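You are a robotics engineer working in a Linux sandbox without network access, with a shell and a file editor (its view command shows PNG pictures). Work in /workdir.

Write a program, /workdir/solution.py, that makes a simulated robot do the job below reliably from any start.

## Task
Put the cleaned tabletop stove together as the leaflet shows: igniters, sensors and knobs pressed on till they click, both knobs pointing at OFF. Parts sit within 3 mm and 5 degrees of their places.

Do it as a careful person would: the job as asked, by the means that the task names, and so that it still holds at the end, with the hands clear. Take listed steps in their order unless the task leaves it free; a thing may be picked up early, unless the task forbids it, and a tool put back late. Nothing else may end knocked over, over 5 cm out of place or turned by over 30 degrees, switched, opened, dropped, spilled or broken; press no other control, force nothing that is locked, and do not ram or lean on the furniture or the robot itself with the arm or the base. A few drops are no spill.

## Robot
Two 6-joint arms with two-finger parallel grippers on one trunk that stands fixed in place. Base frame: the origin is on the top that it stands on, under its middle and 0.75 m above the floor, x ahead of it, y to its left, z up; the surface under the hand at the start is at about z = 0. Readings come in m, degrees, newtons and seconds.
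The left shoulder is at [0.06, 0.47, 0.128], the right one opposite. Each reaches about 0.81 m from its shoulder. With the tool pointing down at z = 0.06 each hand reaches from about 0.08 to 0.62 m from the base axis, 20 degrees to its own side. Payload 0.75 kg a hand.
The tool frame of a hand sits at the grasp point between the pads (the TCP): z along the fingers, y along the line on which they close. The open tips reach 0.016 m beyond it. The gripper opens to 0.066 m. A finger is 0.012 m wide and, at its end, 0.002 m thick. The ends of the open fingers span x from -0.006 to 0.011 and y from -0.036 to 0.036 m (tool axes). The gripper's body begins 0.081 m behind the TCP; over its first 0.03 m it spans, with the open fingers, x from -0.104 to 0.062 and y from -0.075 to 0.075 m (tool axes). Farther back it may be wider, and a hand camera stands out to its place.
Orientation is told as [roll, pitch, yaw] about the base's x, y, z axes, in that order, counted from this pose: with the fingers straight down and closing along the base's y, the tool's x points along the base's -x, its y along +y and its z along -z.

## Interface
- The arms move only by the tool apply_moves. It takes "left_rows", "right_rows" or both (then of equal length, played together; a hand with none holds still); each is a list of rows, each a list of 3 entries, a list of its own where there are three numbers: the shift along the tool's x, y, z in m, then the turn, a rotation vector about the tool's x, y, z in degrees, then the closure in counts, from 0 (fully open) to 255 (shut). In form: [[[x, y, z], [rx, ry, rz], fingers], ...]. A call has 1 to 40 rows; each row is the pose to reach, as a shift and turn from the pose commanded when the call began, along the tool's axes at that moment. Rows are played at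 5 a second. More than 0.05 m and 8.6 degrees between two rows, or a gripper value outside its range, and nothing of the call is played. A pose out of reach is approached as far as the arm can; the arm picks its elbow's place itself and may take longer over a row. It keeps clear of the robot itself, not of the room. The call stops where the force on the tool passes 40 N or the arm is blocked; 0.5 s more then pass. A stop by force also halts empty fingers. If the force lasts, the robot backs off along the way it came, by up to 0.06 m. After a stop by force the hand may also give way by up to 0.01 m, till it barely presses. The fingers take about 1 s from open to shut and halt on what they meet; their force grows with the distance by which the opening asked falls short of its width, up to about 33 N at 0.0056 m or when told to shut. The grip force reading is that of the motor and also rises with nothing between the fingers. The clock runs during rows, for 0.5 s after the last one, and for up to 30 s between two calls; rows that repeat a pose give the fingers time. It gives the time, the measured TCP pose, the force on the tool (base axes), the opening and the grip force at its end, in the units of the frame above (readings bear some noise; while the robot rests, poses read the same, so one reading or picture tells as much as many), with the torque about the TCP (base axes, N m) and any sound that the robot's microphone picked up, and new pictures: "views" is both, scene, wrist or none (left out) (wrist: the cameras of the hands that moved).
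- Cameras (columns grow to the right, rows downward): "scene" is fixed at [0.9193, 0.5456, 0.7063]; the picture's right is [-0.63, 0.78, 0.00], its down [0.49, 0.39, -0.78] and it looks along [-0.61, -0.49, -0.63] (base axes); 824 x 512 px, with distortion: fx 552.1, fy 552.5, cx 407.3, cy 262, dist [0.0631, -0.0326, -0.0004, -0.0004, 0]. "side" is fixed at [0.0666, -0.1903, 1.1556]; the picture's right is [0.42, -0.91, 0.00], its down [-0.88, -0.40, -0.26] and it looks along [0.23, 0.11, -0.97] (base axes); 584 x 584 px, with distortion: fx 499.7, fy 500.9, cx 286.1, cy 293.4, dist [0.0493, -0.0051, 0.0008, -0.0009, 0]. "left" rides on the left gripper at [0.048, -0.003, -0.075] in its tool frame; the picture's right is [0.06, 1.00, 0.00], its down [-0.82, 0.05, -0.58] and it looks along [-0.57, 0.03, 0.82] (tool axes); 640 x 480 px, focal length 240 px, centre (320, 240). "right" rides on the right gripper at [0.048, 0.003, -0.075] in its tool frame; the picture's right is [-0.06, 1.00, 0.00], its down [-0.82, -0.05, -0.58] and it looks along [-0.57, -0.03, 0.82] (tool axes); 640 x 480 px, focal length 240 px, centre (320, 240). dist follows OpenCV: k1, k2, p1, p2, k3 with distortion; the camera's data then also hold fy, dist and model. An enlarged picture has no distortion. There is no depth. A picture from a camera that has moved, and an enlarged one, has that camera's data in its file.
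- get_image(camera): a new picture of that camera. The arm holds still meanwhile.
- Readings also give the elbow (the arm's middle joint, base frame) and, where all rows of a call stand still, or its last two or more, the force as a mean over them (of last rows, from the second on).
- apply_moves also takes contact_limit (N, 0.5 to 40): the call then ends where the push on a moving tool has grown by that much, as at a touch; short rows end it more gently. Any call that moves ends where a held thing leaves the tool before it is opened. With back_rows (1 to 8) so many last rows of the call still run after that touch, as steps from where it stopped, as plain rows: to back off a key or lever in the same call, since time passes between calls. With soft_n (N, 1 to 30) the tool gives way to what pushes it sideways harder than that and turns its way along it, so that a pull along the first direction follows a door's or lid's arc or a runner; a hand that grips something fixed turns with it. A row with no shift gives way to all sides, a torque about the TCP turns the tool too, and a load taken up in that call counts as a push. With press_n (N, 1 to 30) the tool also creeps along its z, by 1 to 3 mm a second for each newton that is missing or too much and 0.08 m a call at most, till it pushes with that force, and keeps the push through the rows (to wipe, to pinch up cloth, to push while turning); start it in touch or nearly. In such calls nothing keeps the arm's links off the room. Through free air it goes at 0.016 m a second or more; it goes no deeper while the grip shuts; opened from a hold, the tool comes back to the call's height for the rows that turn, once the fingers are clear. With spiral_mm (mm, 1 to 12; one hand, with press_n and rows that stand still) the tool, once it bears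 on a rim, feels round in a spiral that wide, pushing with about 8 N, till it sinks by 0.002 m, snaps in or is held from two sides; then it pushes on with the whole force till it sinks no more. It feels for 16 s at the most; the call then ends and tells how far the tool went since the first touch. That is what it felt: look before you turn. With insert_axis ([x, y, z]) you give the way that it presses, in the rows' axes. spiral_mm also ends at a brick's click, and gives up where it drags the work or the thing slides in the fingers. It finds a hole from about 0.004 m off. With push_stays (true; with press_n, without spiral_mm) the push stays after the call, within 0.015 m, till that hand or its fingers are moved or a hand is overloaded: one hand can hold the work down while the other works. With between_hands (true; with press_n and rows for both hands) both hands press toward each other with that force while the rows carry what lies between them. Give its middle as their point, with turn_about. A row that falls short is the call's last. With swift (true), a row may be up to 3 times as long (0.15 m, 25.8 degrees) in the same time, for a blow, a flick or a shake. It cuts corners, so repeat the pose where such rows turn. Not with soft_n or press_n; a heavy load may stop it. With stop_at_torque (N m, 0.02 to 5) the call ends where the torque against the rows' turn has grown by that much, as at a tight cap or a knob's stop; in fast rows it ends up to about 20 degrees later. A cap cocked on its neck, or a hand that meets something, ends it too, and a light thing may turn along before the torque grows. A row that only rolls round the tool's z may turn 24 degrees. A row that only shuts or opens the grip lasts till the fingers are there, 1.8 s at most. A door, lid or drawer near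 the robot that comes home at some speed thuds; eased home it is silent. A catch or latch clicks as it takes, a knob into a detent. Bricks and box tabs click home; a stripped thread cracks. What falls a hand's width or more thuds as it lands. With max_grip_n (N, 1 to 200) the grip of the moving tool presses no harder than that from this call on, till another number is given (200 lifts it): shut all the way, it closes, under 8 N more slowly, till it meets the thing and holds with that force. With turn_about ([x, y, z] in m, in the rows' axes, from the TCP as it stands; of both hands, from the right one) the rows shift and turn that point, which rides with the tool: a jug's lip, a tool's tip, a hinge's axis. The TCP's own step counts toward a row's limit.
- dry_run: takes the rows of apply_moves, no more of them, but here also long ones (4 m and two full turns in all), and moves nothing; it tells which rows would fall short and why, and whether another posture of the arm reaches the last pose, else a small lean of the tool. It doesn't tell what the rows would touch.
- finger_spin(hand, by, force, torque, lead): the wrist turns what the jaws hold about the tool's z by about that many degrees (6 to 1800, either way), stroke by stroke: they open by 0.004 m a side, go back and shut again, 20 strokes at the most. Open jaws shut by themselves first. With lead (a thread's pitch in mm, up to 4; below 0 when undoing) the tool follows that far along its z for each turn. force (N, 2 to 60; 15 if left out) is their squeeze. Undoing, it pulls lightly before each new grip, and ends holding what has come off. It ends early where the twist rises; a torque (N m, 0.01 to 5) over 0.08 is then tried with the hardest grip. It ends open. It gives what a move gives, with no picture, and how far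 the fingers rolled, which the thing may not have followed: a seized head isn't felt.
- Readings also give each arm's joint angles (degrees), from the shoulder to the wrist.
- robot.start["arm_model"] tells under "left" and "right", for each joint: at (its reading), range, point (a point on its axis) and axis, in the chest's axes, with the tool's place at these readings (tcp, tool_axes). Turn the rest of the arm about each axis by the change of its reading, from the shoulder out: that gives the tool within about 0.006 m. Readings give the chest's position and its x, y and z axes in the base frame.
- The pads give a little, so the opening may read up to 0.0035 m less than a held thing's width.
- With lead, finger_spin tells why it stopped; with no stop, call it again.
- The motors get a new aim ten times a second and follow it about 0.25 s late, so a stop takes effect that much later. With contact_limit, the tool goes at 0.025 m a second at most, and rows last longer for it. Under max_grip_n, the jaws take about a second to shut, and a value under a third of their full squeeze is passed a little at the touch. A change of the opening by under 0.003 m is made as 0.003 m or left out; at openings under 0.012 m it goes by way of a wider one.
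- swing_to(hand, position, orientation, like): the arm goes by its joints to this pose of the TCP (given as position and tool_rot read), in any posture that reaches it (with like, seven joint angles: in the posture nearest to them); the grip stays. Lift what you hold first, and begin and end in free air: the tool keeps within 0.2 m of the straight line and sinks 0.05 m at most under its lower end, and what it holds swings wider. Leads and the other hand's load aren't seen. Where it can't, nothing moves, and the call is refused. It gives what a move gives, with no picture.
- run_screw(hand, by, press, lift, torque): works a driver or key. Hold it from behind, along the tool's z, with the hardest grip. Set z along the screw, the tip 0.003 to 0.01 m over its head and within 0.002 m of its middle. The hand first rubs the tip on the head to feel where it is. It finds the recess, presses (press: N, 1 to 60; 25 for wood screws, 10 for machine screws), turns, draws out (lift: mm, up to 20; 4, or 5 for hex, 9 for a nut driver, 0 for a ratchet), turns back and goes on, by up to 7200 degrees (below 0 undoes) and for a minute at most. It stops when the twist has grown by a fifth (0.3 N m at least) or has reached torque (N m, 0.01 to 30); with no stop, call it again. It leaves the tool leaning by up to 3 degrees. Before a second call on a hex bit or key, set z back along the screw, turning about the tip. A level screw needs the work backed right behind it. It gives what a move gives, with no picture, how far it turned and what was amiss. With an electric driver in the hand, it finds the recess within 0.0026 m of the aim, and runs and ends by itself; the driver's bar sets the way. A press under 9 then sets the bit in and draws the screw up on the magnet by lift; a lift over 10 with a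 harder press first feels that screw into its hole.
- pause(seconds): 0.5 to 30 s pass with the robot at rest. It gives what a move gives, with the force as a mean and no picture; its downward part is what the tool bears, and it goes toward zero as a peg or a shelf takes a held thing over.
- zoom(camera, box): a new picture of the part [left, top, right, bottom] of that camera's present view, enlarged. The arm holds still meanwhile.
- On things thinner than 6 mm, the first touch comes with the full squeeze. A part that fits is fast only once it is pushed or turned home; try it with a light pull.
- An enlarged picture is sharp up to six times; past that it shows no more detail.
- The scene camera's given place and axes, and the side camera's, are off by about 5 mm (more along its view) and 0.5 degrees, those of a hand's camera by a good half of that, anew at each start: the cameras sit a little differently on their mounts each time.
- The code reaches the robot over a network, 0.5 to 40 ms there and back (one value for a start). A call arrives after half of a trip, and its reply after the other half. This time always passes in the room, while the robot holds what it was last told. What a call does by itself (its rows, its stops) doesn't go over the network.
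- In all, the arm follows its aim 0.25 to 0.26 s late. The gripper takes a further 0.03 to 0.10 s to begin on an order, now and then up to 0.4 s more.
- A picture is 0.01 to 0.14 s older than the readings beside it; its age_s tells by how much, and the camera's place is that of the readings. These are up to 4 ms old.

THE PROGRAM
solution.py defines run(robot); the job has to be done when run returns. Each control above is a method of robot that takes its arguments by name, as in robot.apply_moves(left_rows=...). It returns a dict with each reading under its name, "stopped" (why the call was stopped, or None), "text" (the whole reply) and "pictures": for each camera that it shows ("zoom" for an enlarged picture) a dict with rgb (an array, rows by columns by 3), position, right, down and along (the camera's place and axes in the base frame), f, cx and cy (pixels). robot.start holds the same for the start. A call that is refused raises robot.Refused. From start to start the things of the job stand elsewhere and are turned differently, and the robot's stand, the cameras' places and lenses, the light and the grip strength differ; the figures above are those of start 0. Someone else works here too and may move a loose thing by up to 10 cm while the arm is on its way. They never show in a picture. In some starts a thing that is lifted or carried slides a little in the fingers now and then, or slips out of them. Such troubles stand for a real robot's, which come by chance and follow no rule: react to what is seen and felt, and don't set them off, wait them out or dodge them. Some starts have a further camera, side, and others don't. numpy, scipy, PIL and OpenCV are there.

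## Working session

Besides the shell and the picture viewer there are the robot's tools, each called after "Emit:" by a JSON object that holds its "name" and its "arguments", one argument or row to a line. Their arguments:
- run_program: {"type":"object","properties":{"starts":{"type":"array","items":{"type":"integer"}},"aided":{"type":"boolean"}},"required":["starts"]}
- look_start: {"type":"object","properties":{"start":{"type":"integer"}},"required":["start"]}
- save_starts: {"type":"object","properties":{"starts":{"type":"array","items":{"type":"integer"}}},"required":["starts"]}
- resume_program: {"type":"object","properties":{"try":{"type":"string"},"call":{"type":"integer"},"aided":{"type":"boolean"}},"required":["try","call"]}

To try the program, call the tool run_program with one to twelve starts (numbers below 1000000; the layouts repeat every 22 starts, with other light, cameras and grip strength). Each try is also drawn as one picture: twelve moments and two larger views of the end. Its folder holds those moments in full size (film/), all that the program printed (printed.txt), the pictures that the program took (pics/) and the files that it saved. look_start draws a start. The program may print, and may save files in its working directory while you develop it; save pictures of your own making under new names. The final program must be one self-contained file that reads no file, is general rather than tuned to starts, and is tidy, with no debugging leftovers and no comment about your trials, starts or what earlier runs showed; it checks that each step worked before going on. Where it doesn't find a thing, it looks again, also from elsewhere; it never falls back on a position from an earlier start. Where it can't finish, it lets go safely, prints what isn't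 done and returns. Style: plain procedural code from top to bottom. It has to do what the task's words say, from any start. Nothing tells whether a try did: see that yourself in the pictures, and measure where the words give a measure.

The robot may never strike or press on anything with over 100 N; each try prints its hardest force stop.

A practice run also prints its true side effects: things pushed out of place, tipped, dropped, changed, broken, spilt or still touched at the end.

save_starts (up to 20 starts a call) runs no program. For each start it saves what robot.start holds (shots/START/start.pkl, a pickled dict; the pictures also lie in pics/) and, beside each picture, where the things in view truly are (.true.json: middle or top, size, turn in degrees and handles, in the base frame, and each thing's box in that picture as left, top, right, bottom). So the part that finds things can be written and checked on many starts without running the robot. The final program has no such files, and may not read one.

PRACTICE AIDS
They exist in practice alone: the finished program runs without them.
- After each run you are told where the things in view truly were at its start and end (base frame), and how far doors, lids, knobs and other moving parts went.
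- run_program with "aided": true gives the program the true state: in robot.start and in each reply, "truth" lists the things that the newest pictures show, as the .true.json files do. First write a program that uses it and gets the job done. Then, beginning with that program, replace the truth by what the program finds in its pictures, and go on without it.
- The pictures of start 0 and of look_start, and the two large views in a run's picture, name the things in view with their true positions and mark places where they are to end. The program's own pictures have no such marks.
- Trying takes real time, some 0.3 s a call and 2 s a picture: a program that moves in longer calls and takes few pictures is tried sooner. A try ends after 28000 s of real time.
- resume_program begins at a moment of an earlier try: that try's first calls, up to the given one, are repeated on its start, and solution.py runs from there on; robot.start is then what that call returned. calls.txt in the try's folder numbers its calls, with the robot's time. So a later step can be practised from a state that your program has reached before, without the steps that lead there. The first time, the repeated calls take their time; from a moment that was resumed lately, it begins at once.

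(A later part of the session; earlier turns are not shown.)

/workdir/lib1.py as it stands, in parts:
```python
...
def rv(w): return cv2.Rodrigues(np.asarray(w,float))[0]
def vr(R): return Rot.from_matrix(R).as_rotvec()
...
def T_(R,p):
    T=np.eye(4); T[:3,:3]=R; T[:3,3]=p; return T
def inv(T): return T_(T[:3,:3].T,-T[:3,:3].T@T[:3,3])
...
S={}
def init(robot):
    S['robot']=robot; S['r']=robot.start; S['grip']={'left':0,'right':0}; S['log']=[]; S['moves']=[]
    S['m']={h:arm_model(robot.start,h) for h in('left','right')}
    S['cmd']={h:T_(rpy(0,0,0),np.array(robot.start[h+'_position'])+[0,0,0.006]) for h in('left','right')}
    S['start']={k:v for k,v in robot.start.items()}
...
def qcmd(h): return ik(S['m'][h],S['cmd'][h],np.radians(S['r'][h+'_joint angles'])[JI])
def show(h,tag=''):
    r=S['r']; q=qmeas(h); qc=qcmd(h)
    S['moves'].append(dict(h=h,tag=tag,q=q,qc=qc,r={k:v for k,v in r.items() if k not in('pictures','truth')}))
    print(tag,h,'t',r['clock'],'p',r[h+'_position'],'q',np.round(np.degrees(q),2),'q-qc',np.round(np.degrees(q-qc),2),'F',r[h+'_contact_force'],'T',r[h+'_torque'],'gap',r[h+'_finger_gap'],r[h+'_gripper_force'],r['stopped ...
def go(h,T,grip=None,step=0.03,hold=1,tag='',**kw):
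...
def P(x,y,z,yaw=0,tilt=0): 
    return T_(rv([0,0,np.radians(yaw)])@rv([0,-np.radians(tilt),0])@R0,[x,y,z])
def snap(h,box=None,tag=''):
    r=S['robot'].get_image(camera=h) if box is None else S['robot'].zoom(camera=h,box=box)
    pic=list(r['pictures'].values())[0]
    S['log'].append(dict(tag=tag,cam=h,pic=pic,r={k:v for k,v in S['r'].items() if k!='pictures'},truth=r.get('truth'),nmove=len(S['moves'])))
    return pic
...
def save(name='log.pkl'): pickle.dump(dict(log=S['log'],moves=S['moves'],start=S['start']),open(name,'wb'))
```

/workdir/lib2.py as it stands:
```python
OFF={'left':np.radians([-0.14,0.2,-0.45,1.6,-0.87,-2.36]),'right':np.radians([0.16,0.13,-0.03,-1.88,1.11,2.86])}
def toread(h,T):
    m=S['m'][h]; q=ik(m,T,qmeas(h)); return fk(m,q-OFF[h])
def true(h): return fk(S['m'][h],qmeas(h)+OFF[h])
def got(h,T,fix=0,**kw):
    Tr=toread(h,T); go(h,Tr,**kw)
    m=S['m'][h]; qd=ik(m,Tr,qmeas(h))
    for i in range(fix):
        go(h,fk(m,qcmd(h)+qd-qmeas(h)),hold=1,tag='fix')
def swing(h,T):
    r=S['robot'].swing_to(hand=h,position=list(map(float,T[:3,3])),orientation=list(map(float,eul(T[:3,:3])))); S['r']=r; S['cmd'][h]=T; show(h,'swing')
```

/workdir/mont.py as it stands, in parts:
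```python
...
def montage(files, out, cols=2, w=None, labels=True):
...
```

```bash
cd /workdir; cut -c1-1200 runs/008_start0/printed.txt
```

```text
swing right t 1.3 p [0.3011, -0.3985, 0.2466] q [ 16.56 -19.74 106.74  -0.04  93.9   16.41] q-qc [ 0.31  0.8  -0.02 -0.06  0.07  0.2 ] F [2.2, 1.4, 1.3] T [-0.03, 0.07, -0.02] gap 0.0659 0.0 None
swing left t 2.6 p [0.2512, 0.1008, 0.1382] q [62.63 13.95 88.98  0.06 79.02 62.46] q-qc [-0.2   1.71 -0.11  0.01  0.33 -0.32] F [2.1, -3.7, 1.0] T [0.09, 0.0, -0.01] gap 0.0659 0.1 None
0 0.02 {'stopped': None, 'text': "left hand would fall short: row 9, 10, 11, 12, 13, 14, 15, 16, 17, 18 (row 9: the arm would meet the robot's body; short by 0.004 m and 0.0 degrees; no clear posture reaches the last pose from here; it does with the tool turned by [0.0, 30.0, 0.0] degrees about the base axes)", 'left hand would fall short': "row 9, 10, 11, 12, 13, 14, 15, 16, 17, 18 (row 9: the arm would meet the robot's body; short by 0.004 m and 0.0 degrees; no clear posture reaches the last pose from here; it does with the tool turned by [0.0, 30.0, 0.0] degrees about the base axes)"}
0 0.15 {'stopped': None, 'text': "left hand would fall short: row 9, 10, 11, 12, 13, 14, 15, 16, 17, 18 (row 9: the arm would meet the robot's body; short by 0.005 m and 0.0 degrees; no clear posture reaches the last pose from here; it does with the tool turned by [0.0, 30.0, 0.0] degrees about the base axes)", 'left hand would fall short': "row 9, 10, 11, 12, 13, 14, 15, 16, 17, 18 (row 9: the arm would meet the robot's body; short by 0.005 m and 0.0 degrees; no clear posture reaches the last pose from here; it does with the tool turned by [0.0, 30.0, 0.0] degrees about the base axes)"}
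-40 0.02 {'stopped': None, 'text': "left hand would fall short: row 9, 10, 11, 12, 13, 14, 15, 16, 17, 18 (row 9: the arm would meet the robot's body; short by 0.005 m and 0.0 degrees; no clear posture reaches the last pose from here)", 'left hand would fall short': "row 9, 10, 11, 12, 13, 14, 15, 16, 17, 18 (row 9: the arm would meet the robot's body; short by 0.005 m and 0.0 degrees; no clear posture reaches the last pose from here)"}
-40 0.15 {'stopped': None, 'text': "left hand would fall short: row 9, 10, 11, 12, 13, 14, 15, 16, 17, 18 (row 9: the arm would meet the robot's body; short by 0.004 m and 0.0 degrees; no clear posture reaches the last pose from here; it does with the tool turned by [-3.0, 30.0, 0.0] degrees about the base axes)", 'left hand would fall short': "row 9, 10, 11, 12, 13, 14, 15, 16, 17, 18 (row 9: the arm would meet the robot's body; short by 0.004 m and 0.0 degrees; no clear posture reaches the last pose from here; it does with the tool turned by [-3.0, 30.0, 0.0] degrees about the base axes)"}
-80 0.02 {'stopped': None, 'text': "left hand would fall short: row 9, 10, 11, 12, 13, 14, 15, 16, 17, 18 (row 9: the arm would meet the robot's body; short by 0.004 m and 0.0 degrees; no clear posture reaches the last pose from here; it does with the tool turned by [-5.0, 30.0, 0.0] degrees about the base axes)", 'left hand would fall short': "row 9, 10, 11, 12, 13, 14, 15, 16, 17, 18 (row 9: the arm would meet the robot's body; short by 0.004 m and 0.0 degrees; no clear posture reaches the last pose from here; it does with the tool turned by [-5.0, 30.0, 0.0] degrees about the base axes)"}
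-80 0.15 {'stopped': None, 'text': "left hand would fall short: row 9, 10, 11, 12, 13, 14, 15, 16, 17, 18 (row 9: the arm would meet the robot's body; short by 0.004 m and 0.0 degrees; no clear posture reaches the last pose from here; it does with the tool turned by [-5.0, 30.0, 0.0] degrees about the base axes)", 'left hand would fall short': "row 9, 10, 11, 12, 13, 14, 15, 16, 17, 18 (row 9: the arm would meet the robot's body; short by 0.004 m and 0.0 degrees; no clear posture reaches the last pose from here; it does with the tool turned by [-5.0, 30.0, 0.0] degrees about the base axes)"}
-120 0.02 {'stopped': None, 'text': "left hand would fall short: row 9, 10, 11, 12, 13, 14, 15, 16, 17, 18 (row 9: the arm would meet the robot's body; short by 0.003 m and 0.0 degrees; no clear posture reaches the last pose from here; it does with the tool turned by [-8.0, 29.0, 0.0] degrees about the base axes)", 'left hand would fall short': "row 9, 10, 11, 12, 13, 14, 15, 16, 17, 18 (row 9: the arm would meet the robot's body; short by 0.003 m and 0.0 degrees; no clear posture reaches the last pose from here; it does with the tool turned by [-8.0, 29.0, 0.0] degrees about the base axes)"}
-120 0.15 {'stopped': None, 'text': "left hand would fall short: row 9, 10, 11, 12, 13, 14, 15, 16, 17, 18 (row 9: the arm would meet the robot's body; short by 0.004 m and 0.0 degrees; no clear posture reaches the last pose from here; it does with the tool turned by [-8.0, 29.0, 0.0] degrees about the base axes)", 'left hand would fall short': "row 9, 10, 11, 12, 13, 14, 15, 16, 17, 18 (row 9: the arm would meet the robot's body; short by 0.004 m and 0.0 degrees; no clear posture reaches the last pose from here; it does with the tool turned by [-8.0, 29.0, 0.0] degrees about the base axes)"}
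40 0.02 {'stopped': None, 'text': "left hand would fall short: row 9, 10, 11, 12, 13, 14, 15, 16, 17, 18 (row 9: the arm would meet the robot's body; short by 0.005 m and 0.0 degrees; no clear posture reaches the last pose from here; it does with the tool turned by [3.0, 30.0, 0.0] degrees about the base axes)", 'left hand would fall short': "row 9, 10, 11, 12, 13, 14, 15, 16, 17, 18 (row 9: the arm would meet the robot's body; short by 0.005 m and 0.0 degrees; no clear posture reaches the last pose from here; it does with the tool turned by [3.0, 30.0, 0.0] degrees about the base axes)"}
40 0.15 {'stopped': None, 'text': "left hand would fall short: row 9, 10, 11, 12, 13, 14, 15, 16, 17, 18 (row 9: the arm would meet the robot's body; short by 0.004 m and 0.0 degrees; no clear posture reaches the last pose from here; it does with the tool turned by [3.0, 30.0, 0.0] degrees about the base axes)", 'left hand would fall short': "row 9, 10, 11, 12, 13, 14, 15, 16, 17, 18 (row 9: the arm would meet the robot's body; short by 0.004 m and 0.0 degrees; no clear posture reaches the last pose from here; it does with the tool turned by [3.0, 30.0, 0.0] degrees about the base axes)"}
 left t 5.3 p [0.1532, 0.078, 0.139] q [76.6  11.49 92.32  0.11 78.08 15.53] q-qc [-4.59  1.5   0.09  0.11  0.25 14.38] F [1.3, -3.8, -0.1] T [0.0, -0.01, -0.02] gap 0.0659 0.1 None
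clock: 5.3
left_position: [0.1532, 0.078, 0.139]
left_tool_rot: [0.4, 1.8, -61.0]
left_contact_force: [1.3, -3.8, -0.1]
left_torque: [0.0, -0.01, -0.02]
left_finger_gap: 0.0659
left_gripper_force: 0.1
left_joint angles: [76.6, 11.4, 0.0, 92.4, 0.1, 78.0, 15.5]
left_elbow: [0.087, 0.355, 0.4098]
left hand out of reach, approached as far as the arm can: row 10 (row 10: the arm would meet the robot's body; short by 0.01 m and 5.0 degrees)
right_position: [0.3008, -0.3994, 0.2462]
right_tool_rot: [-0.3, 0.8, 0.2]
right_contact_force: [2.0, 0.6, 2.0]
right_torque: [-0.02, 0.04, -0.01]
right_finger_gap: 0.0659
right_gripper_force: 0.1
right_joint angles: [16.4, -19.8, 0.0, 106.9, 0.0, 93.9, 16.1]
right_elbow: [0.016, -0.4831, 0.4299]
left joints allow a turn about the tool's z of: [190.0, -160.0]
chest position: [0.0002, 0.0001, 0.1281]
chest axes: [[1.0, 0.0, 0.0], [0.0, 1.0, 0.0], [0.0, 0.0, 1.0]]
swing left t 6.7 p [0.2477, 0.1024, 0.144] q [63.06 12.4  90.03 -0.15 78.39 62.75] q-qc [ 0.22  0.17  0.94 -0.19 -0.3  -0.04] F [-1.0, 3.9, -1.0] T [-0.09, 0.04, 0.0] gap 0.0659 0.1 None
 left t 8.7 p [0.4014, 0.0497, 0.1916] q [ 51.    49.56  18.12  -0.17 113.22  50.99] q-qc [ 6.98 -0.64  0.42 -0.19  1.05  7.  ] F [1.4, -1.7, 0.4] T [0.06, 0.06, -0.01] gap 0.0659 0.1 None
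clock: 8.7
left_position: [0.4014, 0.0497, 0.1916]
left_tool_rot: [0.8, 0.4, 0.1]
left_contact_force: [1.4, -1.7, 0.4]
left_torque: [0.06, 0.06, -0.01]
left_finger_gap: 0.0659
left_gripper_force: 0.1
left_joint angles: [51.0, 49.7, 0.0, 17.7, -0.2, 113.4, 51.0]
left_elbow: [0.2281, 0.2619, 0.2761]
left hand out of reach, approached as far as the arm can: row 7 (row 7: the arm is stretched; short by 0.025 m and 0.0 degrees)
right_position: [0.3007, -0.3996, 0.2461]
right_tool_rot: [-0.3, 0.8, 0.2]
right_contact_force: [1.4, 0.7, 0.6]
right_torque: [-0.03, 0.03, 0.0]
right_finger_gap: 0.0659
right_gripper_force: 0.1
right_joint angles: [16.4, -19.8, 0.0, 106.9, 0.0, 93.8, 16.1]
right_elbow: [0.016, -0.4831, 0.4299]
left joints allow a turn about the tool's z of: [220.0, -120.0]
chest position: [0.0002, 0.0001, 0.1281]
chest axes: [[1.0, 0.0, 0.0], [0.0, 1.0, 0.0], [0.0, 0.0, 1.0]]
swing left t 10.8 p [0.3008, 0.1011, 0.1364] q [56.96 18.72 82.25 -0.14 80.97 56.93] q-qc [-0.09  1.68  0.13 -0.17  0.1  -0.07] F [3.0, -4.7, 1.1] T [0.06, 0.06, -0.01] gap 0.0659 0.1 None
 left t 15.1 p [0.3419, 0.1009, 0.0732] q [52.57 25.77 83.6   0.22 71.43 52.35] q-qc [ 1.59 -3.31  0.83  0.18  3.24  1.43] F [-1.3, 0.4, 0.0] T [-0.14, -0.04, -0.02] gap 0.0659 0.0 stopped in row 10 (left hand): the force on the tool changed by as much as was asked; the commanded pose now lies on the row's line, as far along as the tool got
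clock: 15.1
left_position: [0.3419, 0.1009, 0.0732]
left_tool_rot: [0.5, 0.6, -0.1]
left_contact_force: [-1.3, 0.4, 0.0]
left_torque: [-0.14, -0.04, -0.02]
left_finger_gap: 0.0659
left_gripper_force: 0.0
left_joint angles: [52.5, 25.8, 0.0, 83.6, 0.2, 71.4, 52.3]
left_elbow: [0.1722, 0.3241, 0.372]
right_position: [0.3005, -0.3997, 0.246]
right_tool_rot: [-0.3, 0.8, 0.2]
right_contact_force: [0.2, -0.2, 1.4]
right_torque: [0.0, 0.03, 0.01]
right_finger_gap: 0.0659
right_gripper_force: 0.1
right_joint angles: [16.3, -19.9, 0.0, 107.0, 0.0, 93.8, 16.1]
right_elbow: [0.016, -0.4831, 0.4299]
left joints allow a turn about the tool's z of: [220.0, -120.0]
chest position: [0.0002, 0.0001, 0.1281]
chest axes: [[1.0, 0.0, 0.0], [0.0, 1.0, 0.0], [0.0, 0.0, 1.0]]
stopped in row 10 (left hand): the force on the tool changed by as much as was asked; the commanded pose now lies on the row's line, as far along as the tool got
{'stopped': "stopped in row 10 (left hand): the force on the tool changed by as much as was asked; the commanded pose now lies on the row's line, as far along as the tool got", 'clock': 15.1, 'left_position': [0.3419, 0.1009, 0.0732], 'left_tool_rot': [0.5, 0.6, -0.1], 'left_contact_force': [-1.3, 0.4, 0.0], 'left_torque': [-0.14, -0.04, -0.02], 'left_finger_gap': 0.0659, 'left_gripper_force': 0.0, 'left_joint angles': [52.5, 25.8, 0.0, 83.6, 0.2, 71.4, 52.3], 'left_elbow': [0.1722, 0.3241, 0.372], 'right_position': [0.3005, -0.3997, 0.246], 'right_tool_rot': [-0.3, 0.8, 0.2], 'right_contact_force': [0.2, -0.2, 1.4], 'right_torque': [0.0, 0.03, 0.01], 'right_finger_gap': 0.0659, 'right_gripper_force': 0.1, 'right_joint angles': [16.3, -19.9, 0.0, 107.0, 0.0, 93.8, 16.1], 'right_elbow': [0.016, -0.4831, 0.4299], "left joints allow a turn about the tool's z of": [220.0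, -120.0], 'chest position': [0.0002, 0.0001, 0.1281], 'chest axes': [[1.0, 0.0, 0.0], [0.0, 1.0, 0.0], [0.0, 0.0, 1.0]], 'stopped in row 10 (left hand)': "the force on the tool changed by as much as was asked; the commanded pose now lies on the row's line, as far along as the tool got"}
```

```bash
cd /workdir; cat > exp.py <<'EOF'
import re
def rowsto(h,Ts):
    C=S['cmd'][h]; out=[]
    for T in Ts:
        D=inv(C)@T; out.append([list(map(float,D[:3,3])),list(map(float,np.degrees(vr(D[:3,:3])))),0])
    return out
def run(robot):
    init(robot)
    swing('right',P(.25,-.55,.25)); swing('left',P(.28,.1,.15))
    res=[]
    for z,tilt in ((.02,0),(.02,-10),(.02,-20),(.02,-30),(.12,0),(.25,0),(.02,15)):
        out=[]
        for y in (-.1,-.05,0,.05,.1,.15,.2,.25,.3,.35,.4):
            xs=np.arange(.24,-.02,-.01)
            Ts=[P(x,y,z,0,tilt) for x in xs]
            t=robot.dry_run(left_rows=rowsto('left',Ts))['text']
            m=re.search(r'\(row (\d+): (.*?); short by ([\d.]+) m',t)
            out.append('%.2f:'%y+('%.3f%s'%(xs[int(m[1])-1]+float(m[3]),'' if 'body' in m[2] else '('+m[2][:28]+')') if m else 'ok'))
        print(z,tilt,' '.join(out))
EOF
cat lib1.py lib2.py exp.py > solution.py
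```

```text
(no output)
```

Emit:
{"name": "run_program", "arguments": {
  "starts": [0],
  "aided": true
}}

```text
start 0: the program ran to its end; ended at 5 s after 79 calls; force stops 0; side effects: none; picture: runs/009_start0/film.png
truly, at the start (base frame, m): drip ring middle [0.502, 0.245, 0.008], turned -85.0 degrees; large burner base middle [0.244, 0.388, 0.014], turned -118.0 degrees; large flame ring middle [0.341, 0.398, 0.008], turned -87.0 degrees; large burner cap middle [0.323, 0.48, 0.007], turned -78.0 degrees; pan support middle [0.268, 0.241, 0.034], turned -89.0 degrees; knob bezel middle [0.122, 0.071, 0.004], turned -58.0 degrees; drip ring middle [0.527, -0.347, 0.008], turned -93.0 degrees; small burner base middle [0.277, -0.49, 0.014], turned -106.0 degrees; small flame ring middle [0.357, -0.485, 0.008], turned -74.0 degrees; small burner cap middle [0.443, -0.473, 0.007], turned -85.0 degrees; pan support middle [0.205, -0.351, 0.034], turned -95.0 degrees; knob bezel middle [0.325, -0.337, 0.004], turned -101.0 degrees; igniter middle [0.183, -0.075, 0.017], turned -176.0 degrees; flame sensor middle [0.186, 0.012, 0.017], turned -143.0 degrees; stove knob middle [0.213, 0.071, 0.013], turned -121.0 degrees; igniter middle [0.246, -0.048, 0.017], turned -175.0 degrees
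truly, at the end (base frame, m): drip ring middle [0.502, 0.245, 0.008], turned -85.0 degrees; large burner base middle [0.244, 0.388, 0.014], turned -118.0 degrees; large flame ring middle [0.341, 0.398, 0.008], turned -87.0 degrees; large burner cap middle [0.323, 0.48, 0.007], turned -78.0 degrees; pan support middle [0.268, 0.241, 0.034], turned -89.0 degrees; knob bezel middle [0.122, 0.071, 0.004], turned -58.0 degrees; drip ring middle [0.527, -0.347, 0.008], turned -93.0 degrees; small burner base middle [0.277, -0.49, 0.014], turned -106.0 degrees; small flame ring middle [0.357, -0.485, 0.008], turned -74.0 degrees; small burner cap middle [0.443, -0.473, 0.007], turned -85.0 degrees; pan support middle [0.205, -0.351, 0.034], turned -95.0 degrees; knob bezel middle [0.325, -0.337, 0.004], turned -101.0 degrees; igniter middle [0.183, -0.075, 0.017], turned -176.0 degrees; flame sensor middle [0.186, 0.012, 0.017], turned -143.0 degrees; stove knob middle [0.213, 0.071, 0.013], turned -121.0 degrees; igniter middle [0.246, -0.048, 0.017], turned -175.0 degrees
swing right t 2.0 p [0.2514, -0.5504, 0.2472] q [-22.75 -28.31 113.26  -0.08  95.51 -23.  ] q-qc [ 0.11  0.5   0.19 -0.06 -0.28 -0.1 ] F [2.1, -0.1, 1.1] T [-0.07, -0.02, -0.03] gap 0.0659 0.0 None
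swing left t 3.3 p [0.2807, 0.1003, 0.1366] q [59.19 16.83 85.05  0.02 80.11 58.93] q-qc [-0.09  1.84 -0.08 -0.02  0.21 -0.3 ] F [2.5, -3.9, 0.9] T [0.08, 0.01, -0.01] gap 0.0659 0.1 None
0.02 0 -0.10:0.194 -0.05:0.182 0.00:0.170 0.05:0.159 0.10:0.146 0.15:0.135 0.20:0.125 0.25:0.111 0.30:0.101 0.35:0.189 0.40:0.198
0.02 -10 -0.10:0.253(joint 2 at its end (1 is at ) -0.05:0.148 0.00:0.137 0.05:0.125 0.10:0.114 0.15:0.101 0.20:0.089 0.25:0.077 0.30:0.072 0.35:0.180 0.40:0.189
0.02 -20 -0.10:0.269(joint 2 at its end (1 is at ) -0.05:0.114 0.00:0.101 0.05:0.090 0.10:0.079 0.15:0.067 0.20:0.055 0.25:0.044 0.30:0.074 0.35:0.171 0.40:0.180
0.02 -30 -0.10:0.283(joint 2 at its end (1 is at ) -0.05:0.082 0.00:0.070 0.05:0.064 0.10:0.047 0.15:0.035 0.20:0.024 0.25:0.011 0.30:0.076 0.35:0.163 0.40:0.178
0.12 0 -0.10:0.267(the arm is stretched) -0.05:0.182 0.00:0.169 0.05:0.158 0.10:0.146 0.15:0.135 0.20:0.125 0.25:0.114 0.30:0.101 0.35:0.089 0.40:0.122
0.25 0 -0.10:0.321(the arm is stretched) -0.05:0.275(the arm is stretched) 0.00:0.169 0.05:0.159 0.10:0.146 0.15:0.135 0.20:0.125 0.25:0.114 0.30:0.101 0.35:0.089 0.40:0.077
0.02 15 -0.10:0.243 -0.05:0.232 0.00:0.221 0.05:0.211 0.10:0.200 0.15:0.188 0.20:0.175 0.25:0.164 0.30:0.153 0.35:0.200 0.40:0.237
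```

```bash
cd /workdir; cut -c1-500 runs/009_start0/printed.txt; python3 - <<'EOF'
import json,glob,numpy as np
for s in range(20):
    T={}
    for f in glob.glob(f'shots/{s}/pics/*.true.json'):
        for t in json.load(open(f))['things']: T[(t['name'],tuple(t['centre']))]=t
    print(s,[(k[0][:9],k[1][:2]) for k in T if k[1][0]<.17])
EOF
```

```text
swing right t 2.0 p [0.2514, -0.5504, 0.2472] q [-22.75 -28.31 113.26  -0.08  95.51 -23.  ] q-qc [ 0.11  0.5   0.19 -0.06 -0.28 -0.1 ] F [2.1, -0.1, 1.1] T [-0.07, -0.02, -0.03] gap 0.0659 0.0 None
swing left t 3.3 p [0.2807, 0.1003, 0.1366] q [59.19 16.83 85.05  0.02 80.11 58.93] q-qc [-0.09  1.84 -0.08 -0.02  0.21 -0.3 ] F [2.5, -3.9, 0.9] T [0.08, 0.01, -0.01] gap 0.0659 0.1 None
0.02 0 -0.10:0.194 -0.05:0.182 0.00:0.170 0.05:0.159 0.10:0.146 0.15:0.135 0.20:0.125 0.25:0.111 0.30:0.101 0.35:0.189 0.40:0.198
0.02 -10 -0.10:0.253(joint 2 at its end (1 is at ) -0.05:0.148 0.00:0.137 0.05:0.125 0.10:0.114 0.15:0.101 0.20:0.089 0.25:0.077 0.30:0.072 0.35:0.180 0.40:0.189
0.02 -20 -0.10:0.269(joint 2 at its end (1 is at ) -0.05:0.114 0.00:0.101 0.05:0.090 0.10:0.079 0.15:0.067 0.20:0.055 0.25:0.044 0.30:0.074 0.35:0.171 0.40:0.180
0.02 -30 -0.10:0.283(joint 2 at its end (1 is at ) -0.05:0.082 0.00:0.070 0.05:0.064 0.10:0.047 0.15:0.035 0.20:0.024 0.25:0.011 0.30:0.076 0.35:0.163 0.40:0.178
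0.12 0 -0.10:0.267(the arm is stretched) -0.05:0.182 0.00:0.169 0.05:0.158 0.10:0.146 0.15:0.135 0.20:0.125 0.25:0.114 0.30:0.101 0.35:0.089 0.40:0.122
0.25 0 -0.10:0.321(the arm is stretched) -0.05:0.275(the arm is stretched) 0.00:0.169 0.05:0.159 0.10:0.146 0.15:0.135 0.20:0.125 0.25:0.114 0.30:0.101 0.35:0.089 0.40:0.077
0.02 15 -0.10:0.243 -0.05:0.232 0.00:0.221 0.05:0.211 0.10:0.200 0.15:0.188 0.20:0.175 0.25:0.164 0.30:0.153 0.35:0.200 0.40:0.237
0 [('knob beze', (0.122, 0.071))]
1 []
2 [('knob beze', (0.142, 0.023)), ('knob beze', (0.167, -0.239))]
3 [('large bur', (0.142, 0.203)), ('knob beze', (0.126, -0.208))]
4 [('knob beze', (0.146, 0.042)), ('small bur', (0.163, -0.352))]
5 [('large bur', (0.165, 0.312)), ('knob beze', (0.111, -0.122))]
6 [('large bur', (0.159, 0.274))]
7 [('large bur', (0.142, 0.191)), ('knob beze', (0.143, 0.046))]
8 [('large bur', (0.163, 0.189))]
9 [('large bur', (0.118, 0.136))]
10 [('large bur', (0.123, 0.237)), ('knob beze', (0.142, 0.002)), ('knob beze', (0.112, -0.181))]
11 [('small bur', (0.13, -0.338))]
12 [('knob beze', (0.152, -0.054))]
13 [('knob beze', (0.121, -0.211))]
14 [('large bur', (0.119, 0.2)), ('knob beze', (0.132, -0.098)), ('knob beze', (0.141, -0.301))]
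15 [('knob beze', (0.14, -0.166))]
16 [('knob beze', (0.083, 0.042)), ('knob beze', (0.125, -0.277)), ('stove kno', (0.125, -0.028)), ('igniter', (0.153, -0.095))]
17 [('large bur', (0.105, 0.248)), ('knob beze', (0.121, 0.145)), ('knob beze', (0.074, -0.142)), ('flame sen', (0.126, -0.004))]
18 [('large bur', (0.163, 0.173))]
19 [('knob beze', (0.159, 0.013)), ('knob beze', (0.161, -0.304))]
```

```bash
cd /workdir; cat > exp.py <<'EOF'
import re
def rowsto(h,Ts):
    C=S['cmd'][h]; out=[]
    for T in Ts:
        D=inv(C)@T; out.append([list(map(float,D[:3,3])),list(map(float,np.degrees(vr(D[:3,:3])))),0])
    return out
def lim(h,Ts,xs):
    t=S['robot'].dry_run(**{h+'_rows':rowsto(h,Ts)})['text']
    m=re.search(r'\(row (\d+): (.*?); short by ([\d.]+) m',t)
    return '%.3f%s'%(xs[int(m[1])-1]+float(m[3]),'' if 'body' in m[2] else '('+m[2][:18]+')') if m else 'ok'
def run(robot):
    init(robot)
    swing('right',P(.28,-.35,.15)); swing('left',P(.28,.35,.15))
    for h,s in (('left',1),('right',-1)):
        xs=np.arange(.24,-.02,-.01)
        print(h,'plane',[lim(h,[P(x,y*s,.05) for x in xs],xs) for y in (0,.1,.2)])
        for z,tilt,dy in ((.03,0,0),(.03,0,90),(.03,-25,0),(.06,0,0)):
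            out=[]
            for a in (-75,-60,-45,-30,-15,0,15,30,50):
                rs=np.arange(.25,.07,-.01); A=np.radians(a*s)
                Ts=[P(.06+r*np.cos(A),.47*s+r*np.sin(A),z,a*s,tilt)@T_(rv([0,0,np.radians(dy)]),[0,0,0]) for r in rs]
                out.append('%d:'%a+lim(h,Ts,rs))
            print(z,tilt,dy,' '.join(out))
EOF
cat lib1.py lib2.py exp.py > solution.py
```

```text
(no output)
```

Emit:
{"name": "run_program", "arguments": {
  "starts": [0,11],
  "aided": true
}}

```text
start 0: the program ran to its end; ended at 5 s after 80 calls; force stops 0; side effects: none; picture: runs/010_start0/film.png
truly, at the start (base frame, m): drip ring middle [0.502, 0.245, 0.008], turned -85.0 degrees; large burner base middle [0.244, 0.388, 0.014], turned -118.0 degrees; large flame ring middle [0.341, 0.398, 0.008], turned -87.0 degrees; large burner cap middle [0.323, 0.48, 0.007], turned -78.0 degrees; pan support middle [0.268, 0.241, 0.034], turned -89.0 degrees; knob bezel middle [0.122, 0.071, 0.004], turned -58.0 degrees; drip ring middle [0.527, -0.347, 0.008], turned -93.0 degrees; small burner base middle [0.277, -0.49, 0.014], turned -106.0 degrees; small flame ring middle [0.357, -0.485, 0.008], turned -74.0 degrees; small burner cap middle [0.443, -0.473, 0.007], turned -85.0 degrees; pan support middle [0.205, -0.351, 0.034], turned -95.0 degrees; knob bezel middle [0.325, -0.337, 0.004], turned -101.0 degrees; igniter middle [0.183, -0.075, 0.017], turned -176.0 degrees; flame sensor middle [0.186, 0.012, 0.017], turned -143.0 degrees; stove knob middle [0.213, 0.071, 0.013], turned -121.0 degrees; igniter middle [0.246, -0.048, 0.017], turned -175.0 degrees
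truly, at the end (base frame, m): drip ring middle [0.502, 0.245, 0.008], turned -85.0 degrees; large burner base middle [0.244, 0.388, 0.014], turned -118.0 degrees; large flame ring middle [0.341, 0.398, 0.008], turned -87.0 degrees; large burner cap middle [0.323, 0.48, 0.007], turned -78.0 degrees; pan support middle [0.268, 0.241, 0.034], turned -89.0 degrees; knob bezel middle [0.122, 0.071, 0.004], turned -58.0 degrees; drip ring middle [0.527, -0.347, 0.008], turned -93.0 degrees; small burner base middle [0.277, -0.49, 0.014], turned -106.0 degrees; small flame ring middle [0.357, -0.485, 0.008], turned -74.0 degrees; small burner cap middle [0.443, -0.473, 0.007], turned -85.0 degrees; pan support middle [0.205, -0.351, 0.034], turned -95.0 degrees; knob bezel middle [0.325, -0.337, 0.004], turned -101.0 degrees; igniter middle [0.183, -0.075, 0.017], turned -176.0 degrees; flame sensor middle [0.186, 0.012, 0.017], turned -143.0 degrees; stove knob middle [0.213, 0.071, 0.013], turned -121.0 degrees; igniter middle [0.246, -0.048, 0.017], turned -175.0 degrees
swing right t 1.6 p [0.2798, -0.3488, 0.1469] q [ 28.92 -17.49 124.07  -0.03  74.42  28.68] q-qc [ 0.31  0.9  -0.16 -0.06  0.21  0.12] F [2.3, 2.1, 0.5] T [-0.04, 0.07, -0.03] gap 0.0659 0.0 None
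swing left t 3.6 p [0.2794, 0.349, 0.146] q [ 28.98 -17.42 124.18  -0.07  74.36  28.85] q-qc [ 0.34  0.96 -0.03 -0.09  0.16  0.26] F [2.4, -1.3, 1.4] T [0.01, 0.1, 0.01] gap 0.0659 0.1 None
left plane ['0.171', '0.147', '0.125']
0.03 0 0 -75:0.135 -60:0.137 -45:0.138 -30:0.136 -15:0.140 0:0.138 15:0.141 30:0.136 50:0.139
0.03 0 90 -75:0.166 -60:0.174 -45:0.176 -30:0.176 -15:0.175 0:0.172 15:0.178 30:0.180 50:0.177
0.03 -25 0 -75:0.117 -60:0.124 -45:0.123 -30:0.122 -15:0.125 0:0.124 15:0.126 30:0.122 50:0.125
0.06 0 0 -75:0.122 -60:0.128 -45:0.127 -30:0.125 -15:0.128 0:0.128 15:0.130 30:0.126 50:0.129
right plane ['0.171', '0.147', '0.124']
0.03 0 0 -75:0.134 -60:0.138 -45:0.138 -30:0.136 -15:0.139 0:0.138 15:0.141 30:0.134 50:0.140
0.03 0 90 -75:0.166 -60:0.172 -45:0.176 -30:0.177 -15:0.177 0:0.172 15:0.176 30:0.178 50:0.175
0.03 -25 0 -75:0.118 -60:0.123 -45:0.124 -30:0.123 -15:0.127 0:0.124 15:0.125 30:0.121 50:0.126
0.06 0 0 -75:0.123 -60:0.127 -45:0.127 -30:0.128 -15:0.129 0:0.128 15:0.129 30:0.125 50:0.130

start 11: the program ran to its end; ended at 6 s after 80 calls; force stops 0; side effects: none; picture: runs/010_start11/film.png
truly, at the start (base frame, m): drip ring middle [0.455, 0.241, 0.008], turned -85.0 degrees; large burner base middle [0.257, 0.412, 0.014], turned -99.0 degrees; large flame ring middle [0.354, 0.375, 0.008], turned -88.0 degrees; large burner cap middle [0.344, 0.46, 0.007], turned -110.0 degrees; pan support middle [0.273, 0.243, 0.034], turned -86.0 degrees; knob bezel middle [0.203, 0.106, 0.004], turned -59.0 degrees; drip ring middle [0.462, -0.325, 0.008], turned -91.0 degrees; small burner base middle [0.13, -0.338, 0.014], turned -100.0 degrees; small flame ring middle [0.331, -0.474, 0.008], turned -66.0 degrees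; small burner cap middle [0.46, -0.476, 0.007], turned -94.0 degrees; pan support middle [0.301, -0.351, 0.034], turned -91.0 degrees; knob bezel middle [0.229, -0.19, 0.004], turned -81.0 degrees; igniter middle [0.25, -0.048, 0.017], turned 165.0 degrees; flame sensor middle [0.171, -0.036, 0.017], turned 154.0 degrees; stove knob middle [0.212, 0.022, 0.013], turned -129.0 degrees; igniter middle [0.218, -0.039, 0.017], turned 171.0 degrees
truly, at the end (base frame, m): drip ring middle [0.455, 0.241, 0.008], turned -85.0 degrees; large burner base middle [0.257, 0.412, 0.014], turned -99.0 degrees; large flame ring middle [0.354, 0.375, 0.008], turned -88.0 degrees; large burner cap middle [0.344, 0.46, 0.007], turned -110.0 degrees; pan support middle [0.273, 0.243, 0.034], turned -86.0 degrees; knob bezel middle [0.203, 0.106, 0.004], turned -59.0 degrees; drip ring middle [0.462, -0.325, 0.008], turned -91.0 degrees; small burner base middle [0.13, -0.338, 0.014], turned -100.0 degrees; small flame ring middle [0.331, -0.474, 0.008], turned -66.0 degrees; small burner cap middle [0.46, -0.476, 0.007], turned -94.0 degrees; pan support middle [0.301, -0.351, 0.034], turned -91.0 degrees; knob bezel middle [0.229, -0.19, 0.004], turned -81.0 degrees; igniter middle [0.25, -0.048, 0.017], turned 165.0 degrees; flame sensor middle [0.171, -0.036, 0.017], turned 154.0 degrees; stove knob middle [0.212, 0.022, 0.013], turned -129.0 degrees; igniter middle [0.218, -0.039, 0.017], turned 171.0 degrees
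swing right t 1.6 p [0.2796, -0.3491, 0.1462] q [ 28.76 -17.34 124.05   0.07  74.45  28.69] q-qc [ 0.19  0.99 -0.11  0.04  0.23  0.17] F [2.5, 1.0, 1.4] T [-0.07, 0.07, 0.03] gap 0.066 0.1 None
swing left t 4.0 p [0.28, 0.3496, 0.1462] q [ 28.71 -17.37 124.05   0.01  74.4   28.45] q-qc [ 0.09  0.96 -0.08 -0.01  0.15 -0.11] F [1.6, -1.4, 1.3] T [0.04, 0.05, -0.01] gap 0.066 0.2 None
left plane ['0.171', '0.147', '0.124']
0.03 0 0 -75:0.135 -60:0.139 -45:0.139 -30:0.136 -15:0.140 0:0.138 15:0.141 30:0.136 50:0.140
0.03 0 90 -75:0.166 -60:0.174 -45:0.176 -30:0.176 -15:0.175 0:0.172 15:0.178 30:0.179 50:0.177
0.03 -25 0 -75:0.117 -60:0.124 -45:0.123 -30:0.122 -15:0.125 0:0.124 15:0.126 30:0.121 50:0.125
0.06 0 0 -75:0.122 -60:0.128 -45:0.127 -30:0.126 -15:0.128 0:0.128 15:0.129 30:0.126 50:0.129
right plane ['0.171', '0.147', '0.124']
0.03 0 0 -75:0.134 -60:0.138 -45:0.138 -30:0.136 -15:0.139 0:0.138 15:0.140 30:0.135 50:0.140
0.03 0 90 -75:0.166 -60:0.172 -45:0.176 -30:0.177 -15:0.175 0:0.172 15:0.176 30:0.179 50:0.175
0.03 -25 0 -75:0.118 -60:0.123 -45:0.124 -30:0.122 -15:0.125 0:0.122 15:0.125 30:0.122 50:0.125
0.06 0 0 -75:0.123 -60:0.127 -45:0.127 -30:0.127 -15:0.129 0:0.128 15:0.130 30:0.125 50:0.129
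```

```bash
cd /workdir; python3 - <<'EOF'
import re
s=open('lib1.py').read()
s=s.replace("    S['cmd'][h]=T\n    show(h,tag)\n    return S['r']","    S['cmd'][h]=T\n    show(h,tag)\n    if 'out of reach' in S['r']['text']: save(); raise RuntimeError(S['r']['text'][250:600])\n    return S['r']")
s=s.replace("def show(h,tag=''):","VERB=[0]\ndef show(h,tag=''):").replace("    print(tag,h,'t'","    if VERB[0] or r['stopped'] or (tag and tag not in('fix','swing')): print(tag,h,'t'")
open('lib1.py','w').write(s)
open('lib2.py','a').write('''
TIP=T_(np.eye(3),[.0035,0,.0165])
def tipto(h,x,y,z,yaw=0,tilt=0,**kw): got(h,P(x,y,z,yaw,tilt)@inv(TIP),**kw)
def cnt(g): return int(np.clip(255*(1-g/.0659),0,255))
''')
EOF
cat > exp.py <<'EOF'
def run(robot):
    init(robot)
    swing('right',P(.3,-.35,.25)); swing('left',P(.3,.3,.22))
    got('right',P(.25,-.12,.25,90,55))
    h='left'
    items=[('bezel',.122,.071,.002,0,-18,.06),
      ('sensor',.186,.012,.008,-90,0,.026),('igniter',.246,-.048,.008,-30,0,.026),('knob',.213,.071,.014,-31,0,.03),('drip',.502,.245-.064,.005,0,0,.025),('pan',.268+.05,.241,.053,0,0,.03)]
    for nm,x,y,z,yaw,t,op in items:
        tipto(h,x,y,.14,yaw,t,grip=cnt(op),tag=nm)
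        tipto(h,x,y,z+.04,yaw,t,fix=1); snap(h,[200,60,440,240],nm+'_hover')
        tipto(h,x,y,z+.002,yaw,t,step=.01,fix=1); snap(h,[200,60,440,240],nm+'_down')
        C=S['cmd'][h].copy()
        go(h,C,grip=255,hold=5,tag='shut'); snap(h,[200,60,440,240],nm+'_shut')
        tipto(h,x,y,.16,yaw,t,step=.02,tag='up'); snap(h,[200,60,440,240],nm+'_up'); snap(h,None,nm+'_upfull')
        big=nm in('drip','pan')
        for yw,tl in ((0,0),(-90,0),(-90,45),(-90,80)):
            if big and tl>45: continue
            tipto(h,.25,.10 if big else .02,.25,yw,tl,hold=3); snap('right',[160,120,480,360] if big else [270,203,370,278],nm+f'_show{yw}_{tl}')
        tipto(h,.25,.1,.25,-45); 
        tipto(h,x,y,.14,yaw,t); snap(h,[200,60,440,240],nm+'_back')
        tipto(h,x,y,z+.02,yaw,t,fix=1); tipto(h,x,y,z+.002,yaw,t,step=.005,fix=1)
        go(h,S['cmd'][h],grip=cnt(op),hold=4)
        tipto(h,x,y,.14,yaw,t,step=.02)
    save()
EOF
cat lib1.py lib2.py exp.py > solution.py
cat > lm.py <<'EOF'
import sys,pickle,cv2,mont,re
def lm(run,pat,out='tmp/a.png',cols=5,w=400):
    D=pickle.load(open(f'runs/{run}/log.pkl','rb')); ims=[]
    for l in D['log']:
        if re.search(pat,l['tag']):
            im=l['pic']['rgb'][:,:,::-1].copy(); cv2.putText(im,l['tag'],(4,20),0,.7,(0,255,0),2); ims.append(im)
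    mont.montage(ims,out,cols,w)
if __name__=='__main__': lm(sys.argv[1],sys.argv[2],sys.argv[3],int(sys.argv[4]),int(sys.argv[5]))
EOF
```

```text
(no output)
```

Emit:
{"name": "run_program", "arguments": {
  "starts": [0],
  "aided": true
}}

```text
start 0: the program crashed; ended at 180 s after 129 calls; force stops 2, the hardest at 47 N; side effects: none; picture: runs/011_start0/film.png
truly, at the start (base frame, m): drip ring middle [0.502, 0.245, 0.008], turned -85.0 degrees; large burner base middle [0.244, 0.388, 0.014], turned -118.0 degrees; large flame ring middle [0.341, 0.398, 0.008], turned -87.0 degrees; large burner cap middle [0.323, 0.48, 0.007], turned -78.0 degrees; pan support middle [0.268, 0.241, 0.034], turned -89.0 degrees; knob bezel middle [0.122, 0.071, 0.004], turned -58.0 degrees; drip ring middle [0.527, -0.347, 0.008], turned -93.0 degrees; small burner base middle [0.277, -0.49, 0.014], turned -106.0 degrees; small flame ring middle [0.357, -0.485, 0.008], turned -74.0 degrees; small burner cap middle [0.443, -0.473, 0.007], turned -85.0 degrees; pan support middle [0.205, -0.351, 0.034], turned -95.0 degrees; knob bezel middle [0.325, -0.337, 0.004], turned -101.0 degrees; igniter middle [0.183, -0.075, 0.017], turned -176.0 degrees; flame sensor middle [0.186, 0.012, 0.017], turned -143.0 degrees; stove knob middle [0.213, 0.071, 0.013], turned -121.0 degrees; igniter middle [0.246, -0.048, 0.017], turned -175.0 degrees
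truly, at the end (base frame, m): drip ring middle [0.502, 0.245, 0.008], turned -85.0 degrees; large burner base middle [0.244, 0.388, 0.014], turned -118.0 degrees; large flame ring middle [0.341, 0.398, 0.008], turned -87.0 degrees; large burner cap middle [0.323, 0.48, 0.007], turned -78.0 degrees; pan support middle [0.268, 0.241, 0.034], turned -89.0 degrees; knob bezel middle [0.121, 0.074, 0.004], turned -58.0 degrees; drip ring middle [0.527, -0.347, 0.008], turned -93.0 degrees; small burner base middle [0.277, -0.49, 0.014], turned -106.0 degrees; small flame ring middle [0.357, -0.485, 0.008], turned -74.0 degrees; small burner cap middle [0.443, -0.473, 0.007], turned -85.0 degrees; pan support middle [0.205, -0.351, 0.034], turned -95.0 degrees; knob bezel middle [0.325, -0.337, 0.004], turned -101.0 degrees; igniter middle [0.183, -0.076, 0.017], turned -176.0 degrees; flame sensor middle [0.183, 0.012, 0.017], turned -143.0 degrees; stove knob middle [0.23, 0.064, 0.013], turned -121.0 degrees; igniter middle [0.237, -0.073, 0.006], turned 19.0 degrees
99  0.53  2.82 -2.46] F [-5.9, 4.0, -1.9] T [-0.04, -0.15, 0.0] gap 0.0248 0.1 None
fix left t 171.6 p [0.4742, 0.1435, 0.0735] q [38.39 38.66 61.32 -0.32 80.65 33.3 ] q-qc [10.82 -0.48 -4.02  1.87  4.44 -4.03] F [-1.9, 1.0, 4.3] T [-0.11, -0.02, -0.01] gap 0.0245 0.1 stopped in row 3 (left hand): the force on the tool passed its limit at 42 N (the readings are from after the stop); the commanded pose is now the measured one
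fix left t 174.7 p [0.4721, 0.1338, 0.0736] q [39.39 37.52 63.35 -0.42 77.09 31.12] q-qc [12.71 -7.7  -5.92  1.77  7.9  -8.25] F [0.0, -1.0, 3.7] T [-0.13, 0.06, -0.01] gap 0.0248 0.0 stopped in row 3 (left hand): the force on the tool passed its limit at 47 N (the readings are from after the stop); the commanded pose is now the measured one
shut left t 176.8 p [0.4702, 0.1317, 0.0741] q [39.76 37.55 63.2  -0.6  77.32 31.33] q-qc [13.08 -7.67 -6.07  1.59  8.12 -8.04] F [-2.1, 1.0, -0.6] T [-0.08, -0.07, 0.01] gap 0.0 25.8 None
up left t 179.8 p [0.4257, 0.1069, 0.2747] q [ 44.95  40.87  17.45  -0.37 116.36  27.63] q-qc [ 11.82   1.89 -23.6    1.21  15.24  -7.67] F [-2.2, 2.5, -0.5] T [-0.06, -0.12, 0.01] gap 0.0 25.7 None
Traceback (most recent call last):
  File "solution.py", line 101, in run
    tipto(h,x,y,.16,yaw,t,step=.02,tag='up'); snap(h,[200,60,440,240],nm+'_up'); snap(h,None,nm+'_upfull')
    ~~~~~^^^^^^^^^^^^^^^^^^^^^^^^^^^^^^^^^^^
  File "solution.py", line 86, in tipto
    def tipto(h,x,y,z,yaw=0,tilt=0,**kw): got(h,P(x,y,z,yaw,tilt)@inv(TIP),**kw)
                                          ~~~^^^^^^^^^^^^^^^^^^^^^^^^^^^^^^^^^^^
  File "solution.py", line 78, in got
    Tr=toread(h,T); go(h,Tr,**kw)
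                    ~~^^^^^^^^^^^
  File "solution.py", line 59, in go
    if 'out of reach' in S['r']['text']: save(); raise RuntimeError(S['r']['text'][250:600])
                                                 ^^^^^^^^^^^^^^^^^^^^^^^^^^^^^^^^^^^^^^^^^^^
RuntimeError: 0.4, 116.7, 27.6]
left_elbow: [0.2321, 0.2991, 0.314]
left hand out of reach, approached as far as the arm can: row 11 (row 11: the arm is stretched; short by 0.006 m and 0.0 degrees)
right_position: [0.3028, -0.1492, 0.2478]
right_tool_rot: [-7.1, -54.8, 88.9]
right_contact_force: [0.3, 0.2, -0.3]
right_torque: [0.01, 0.01, -0.01]
right_finger_gap
```

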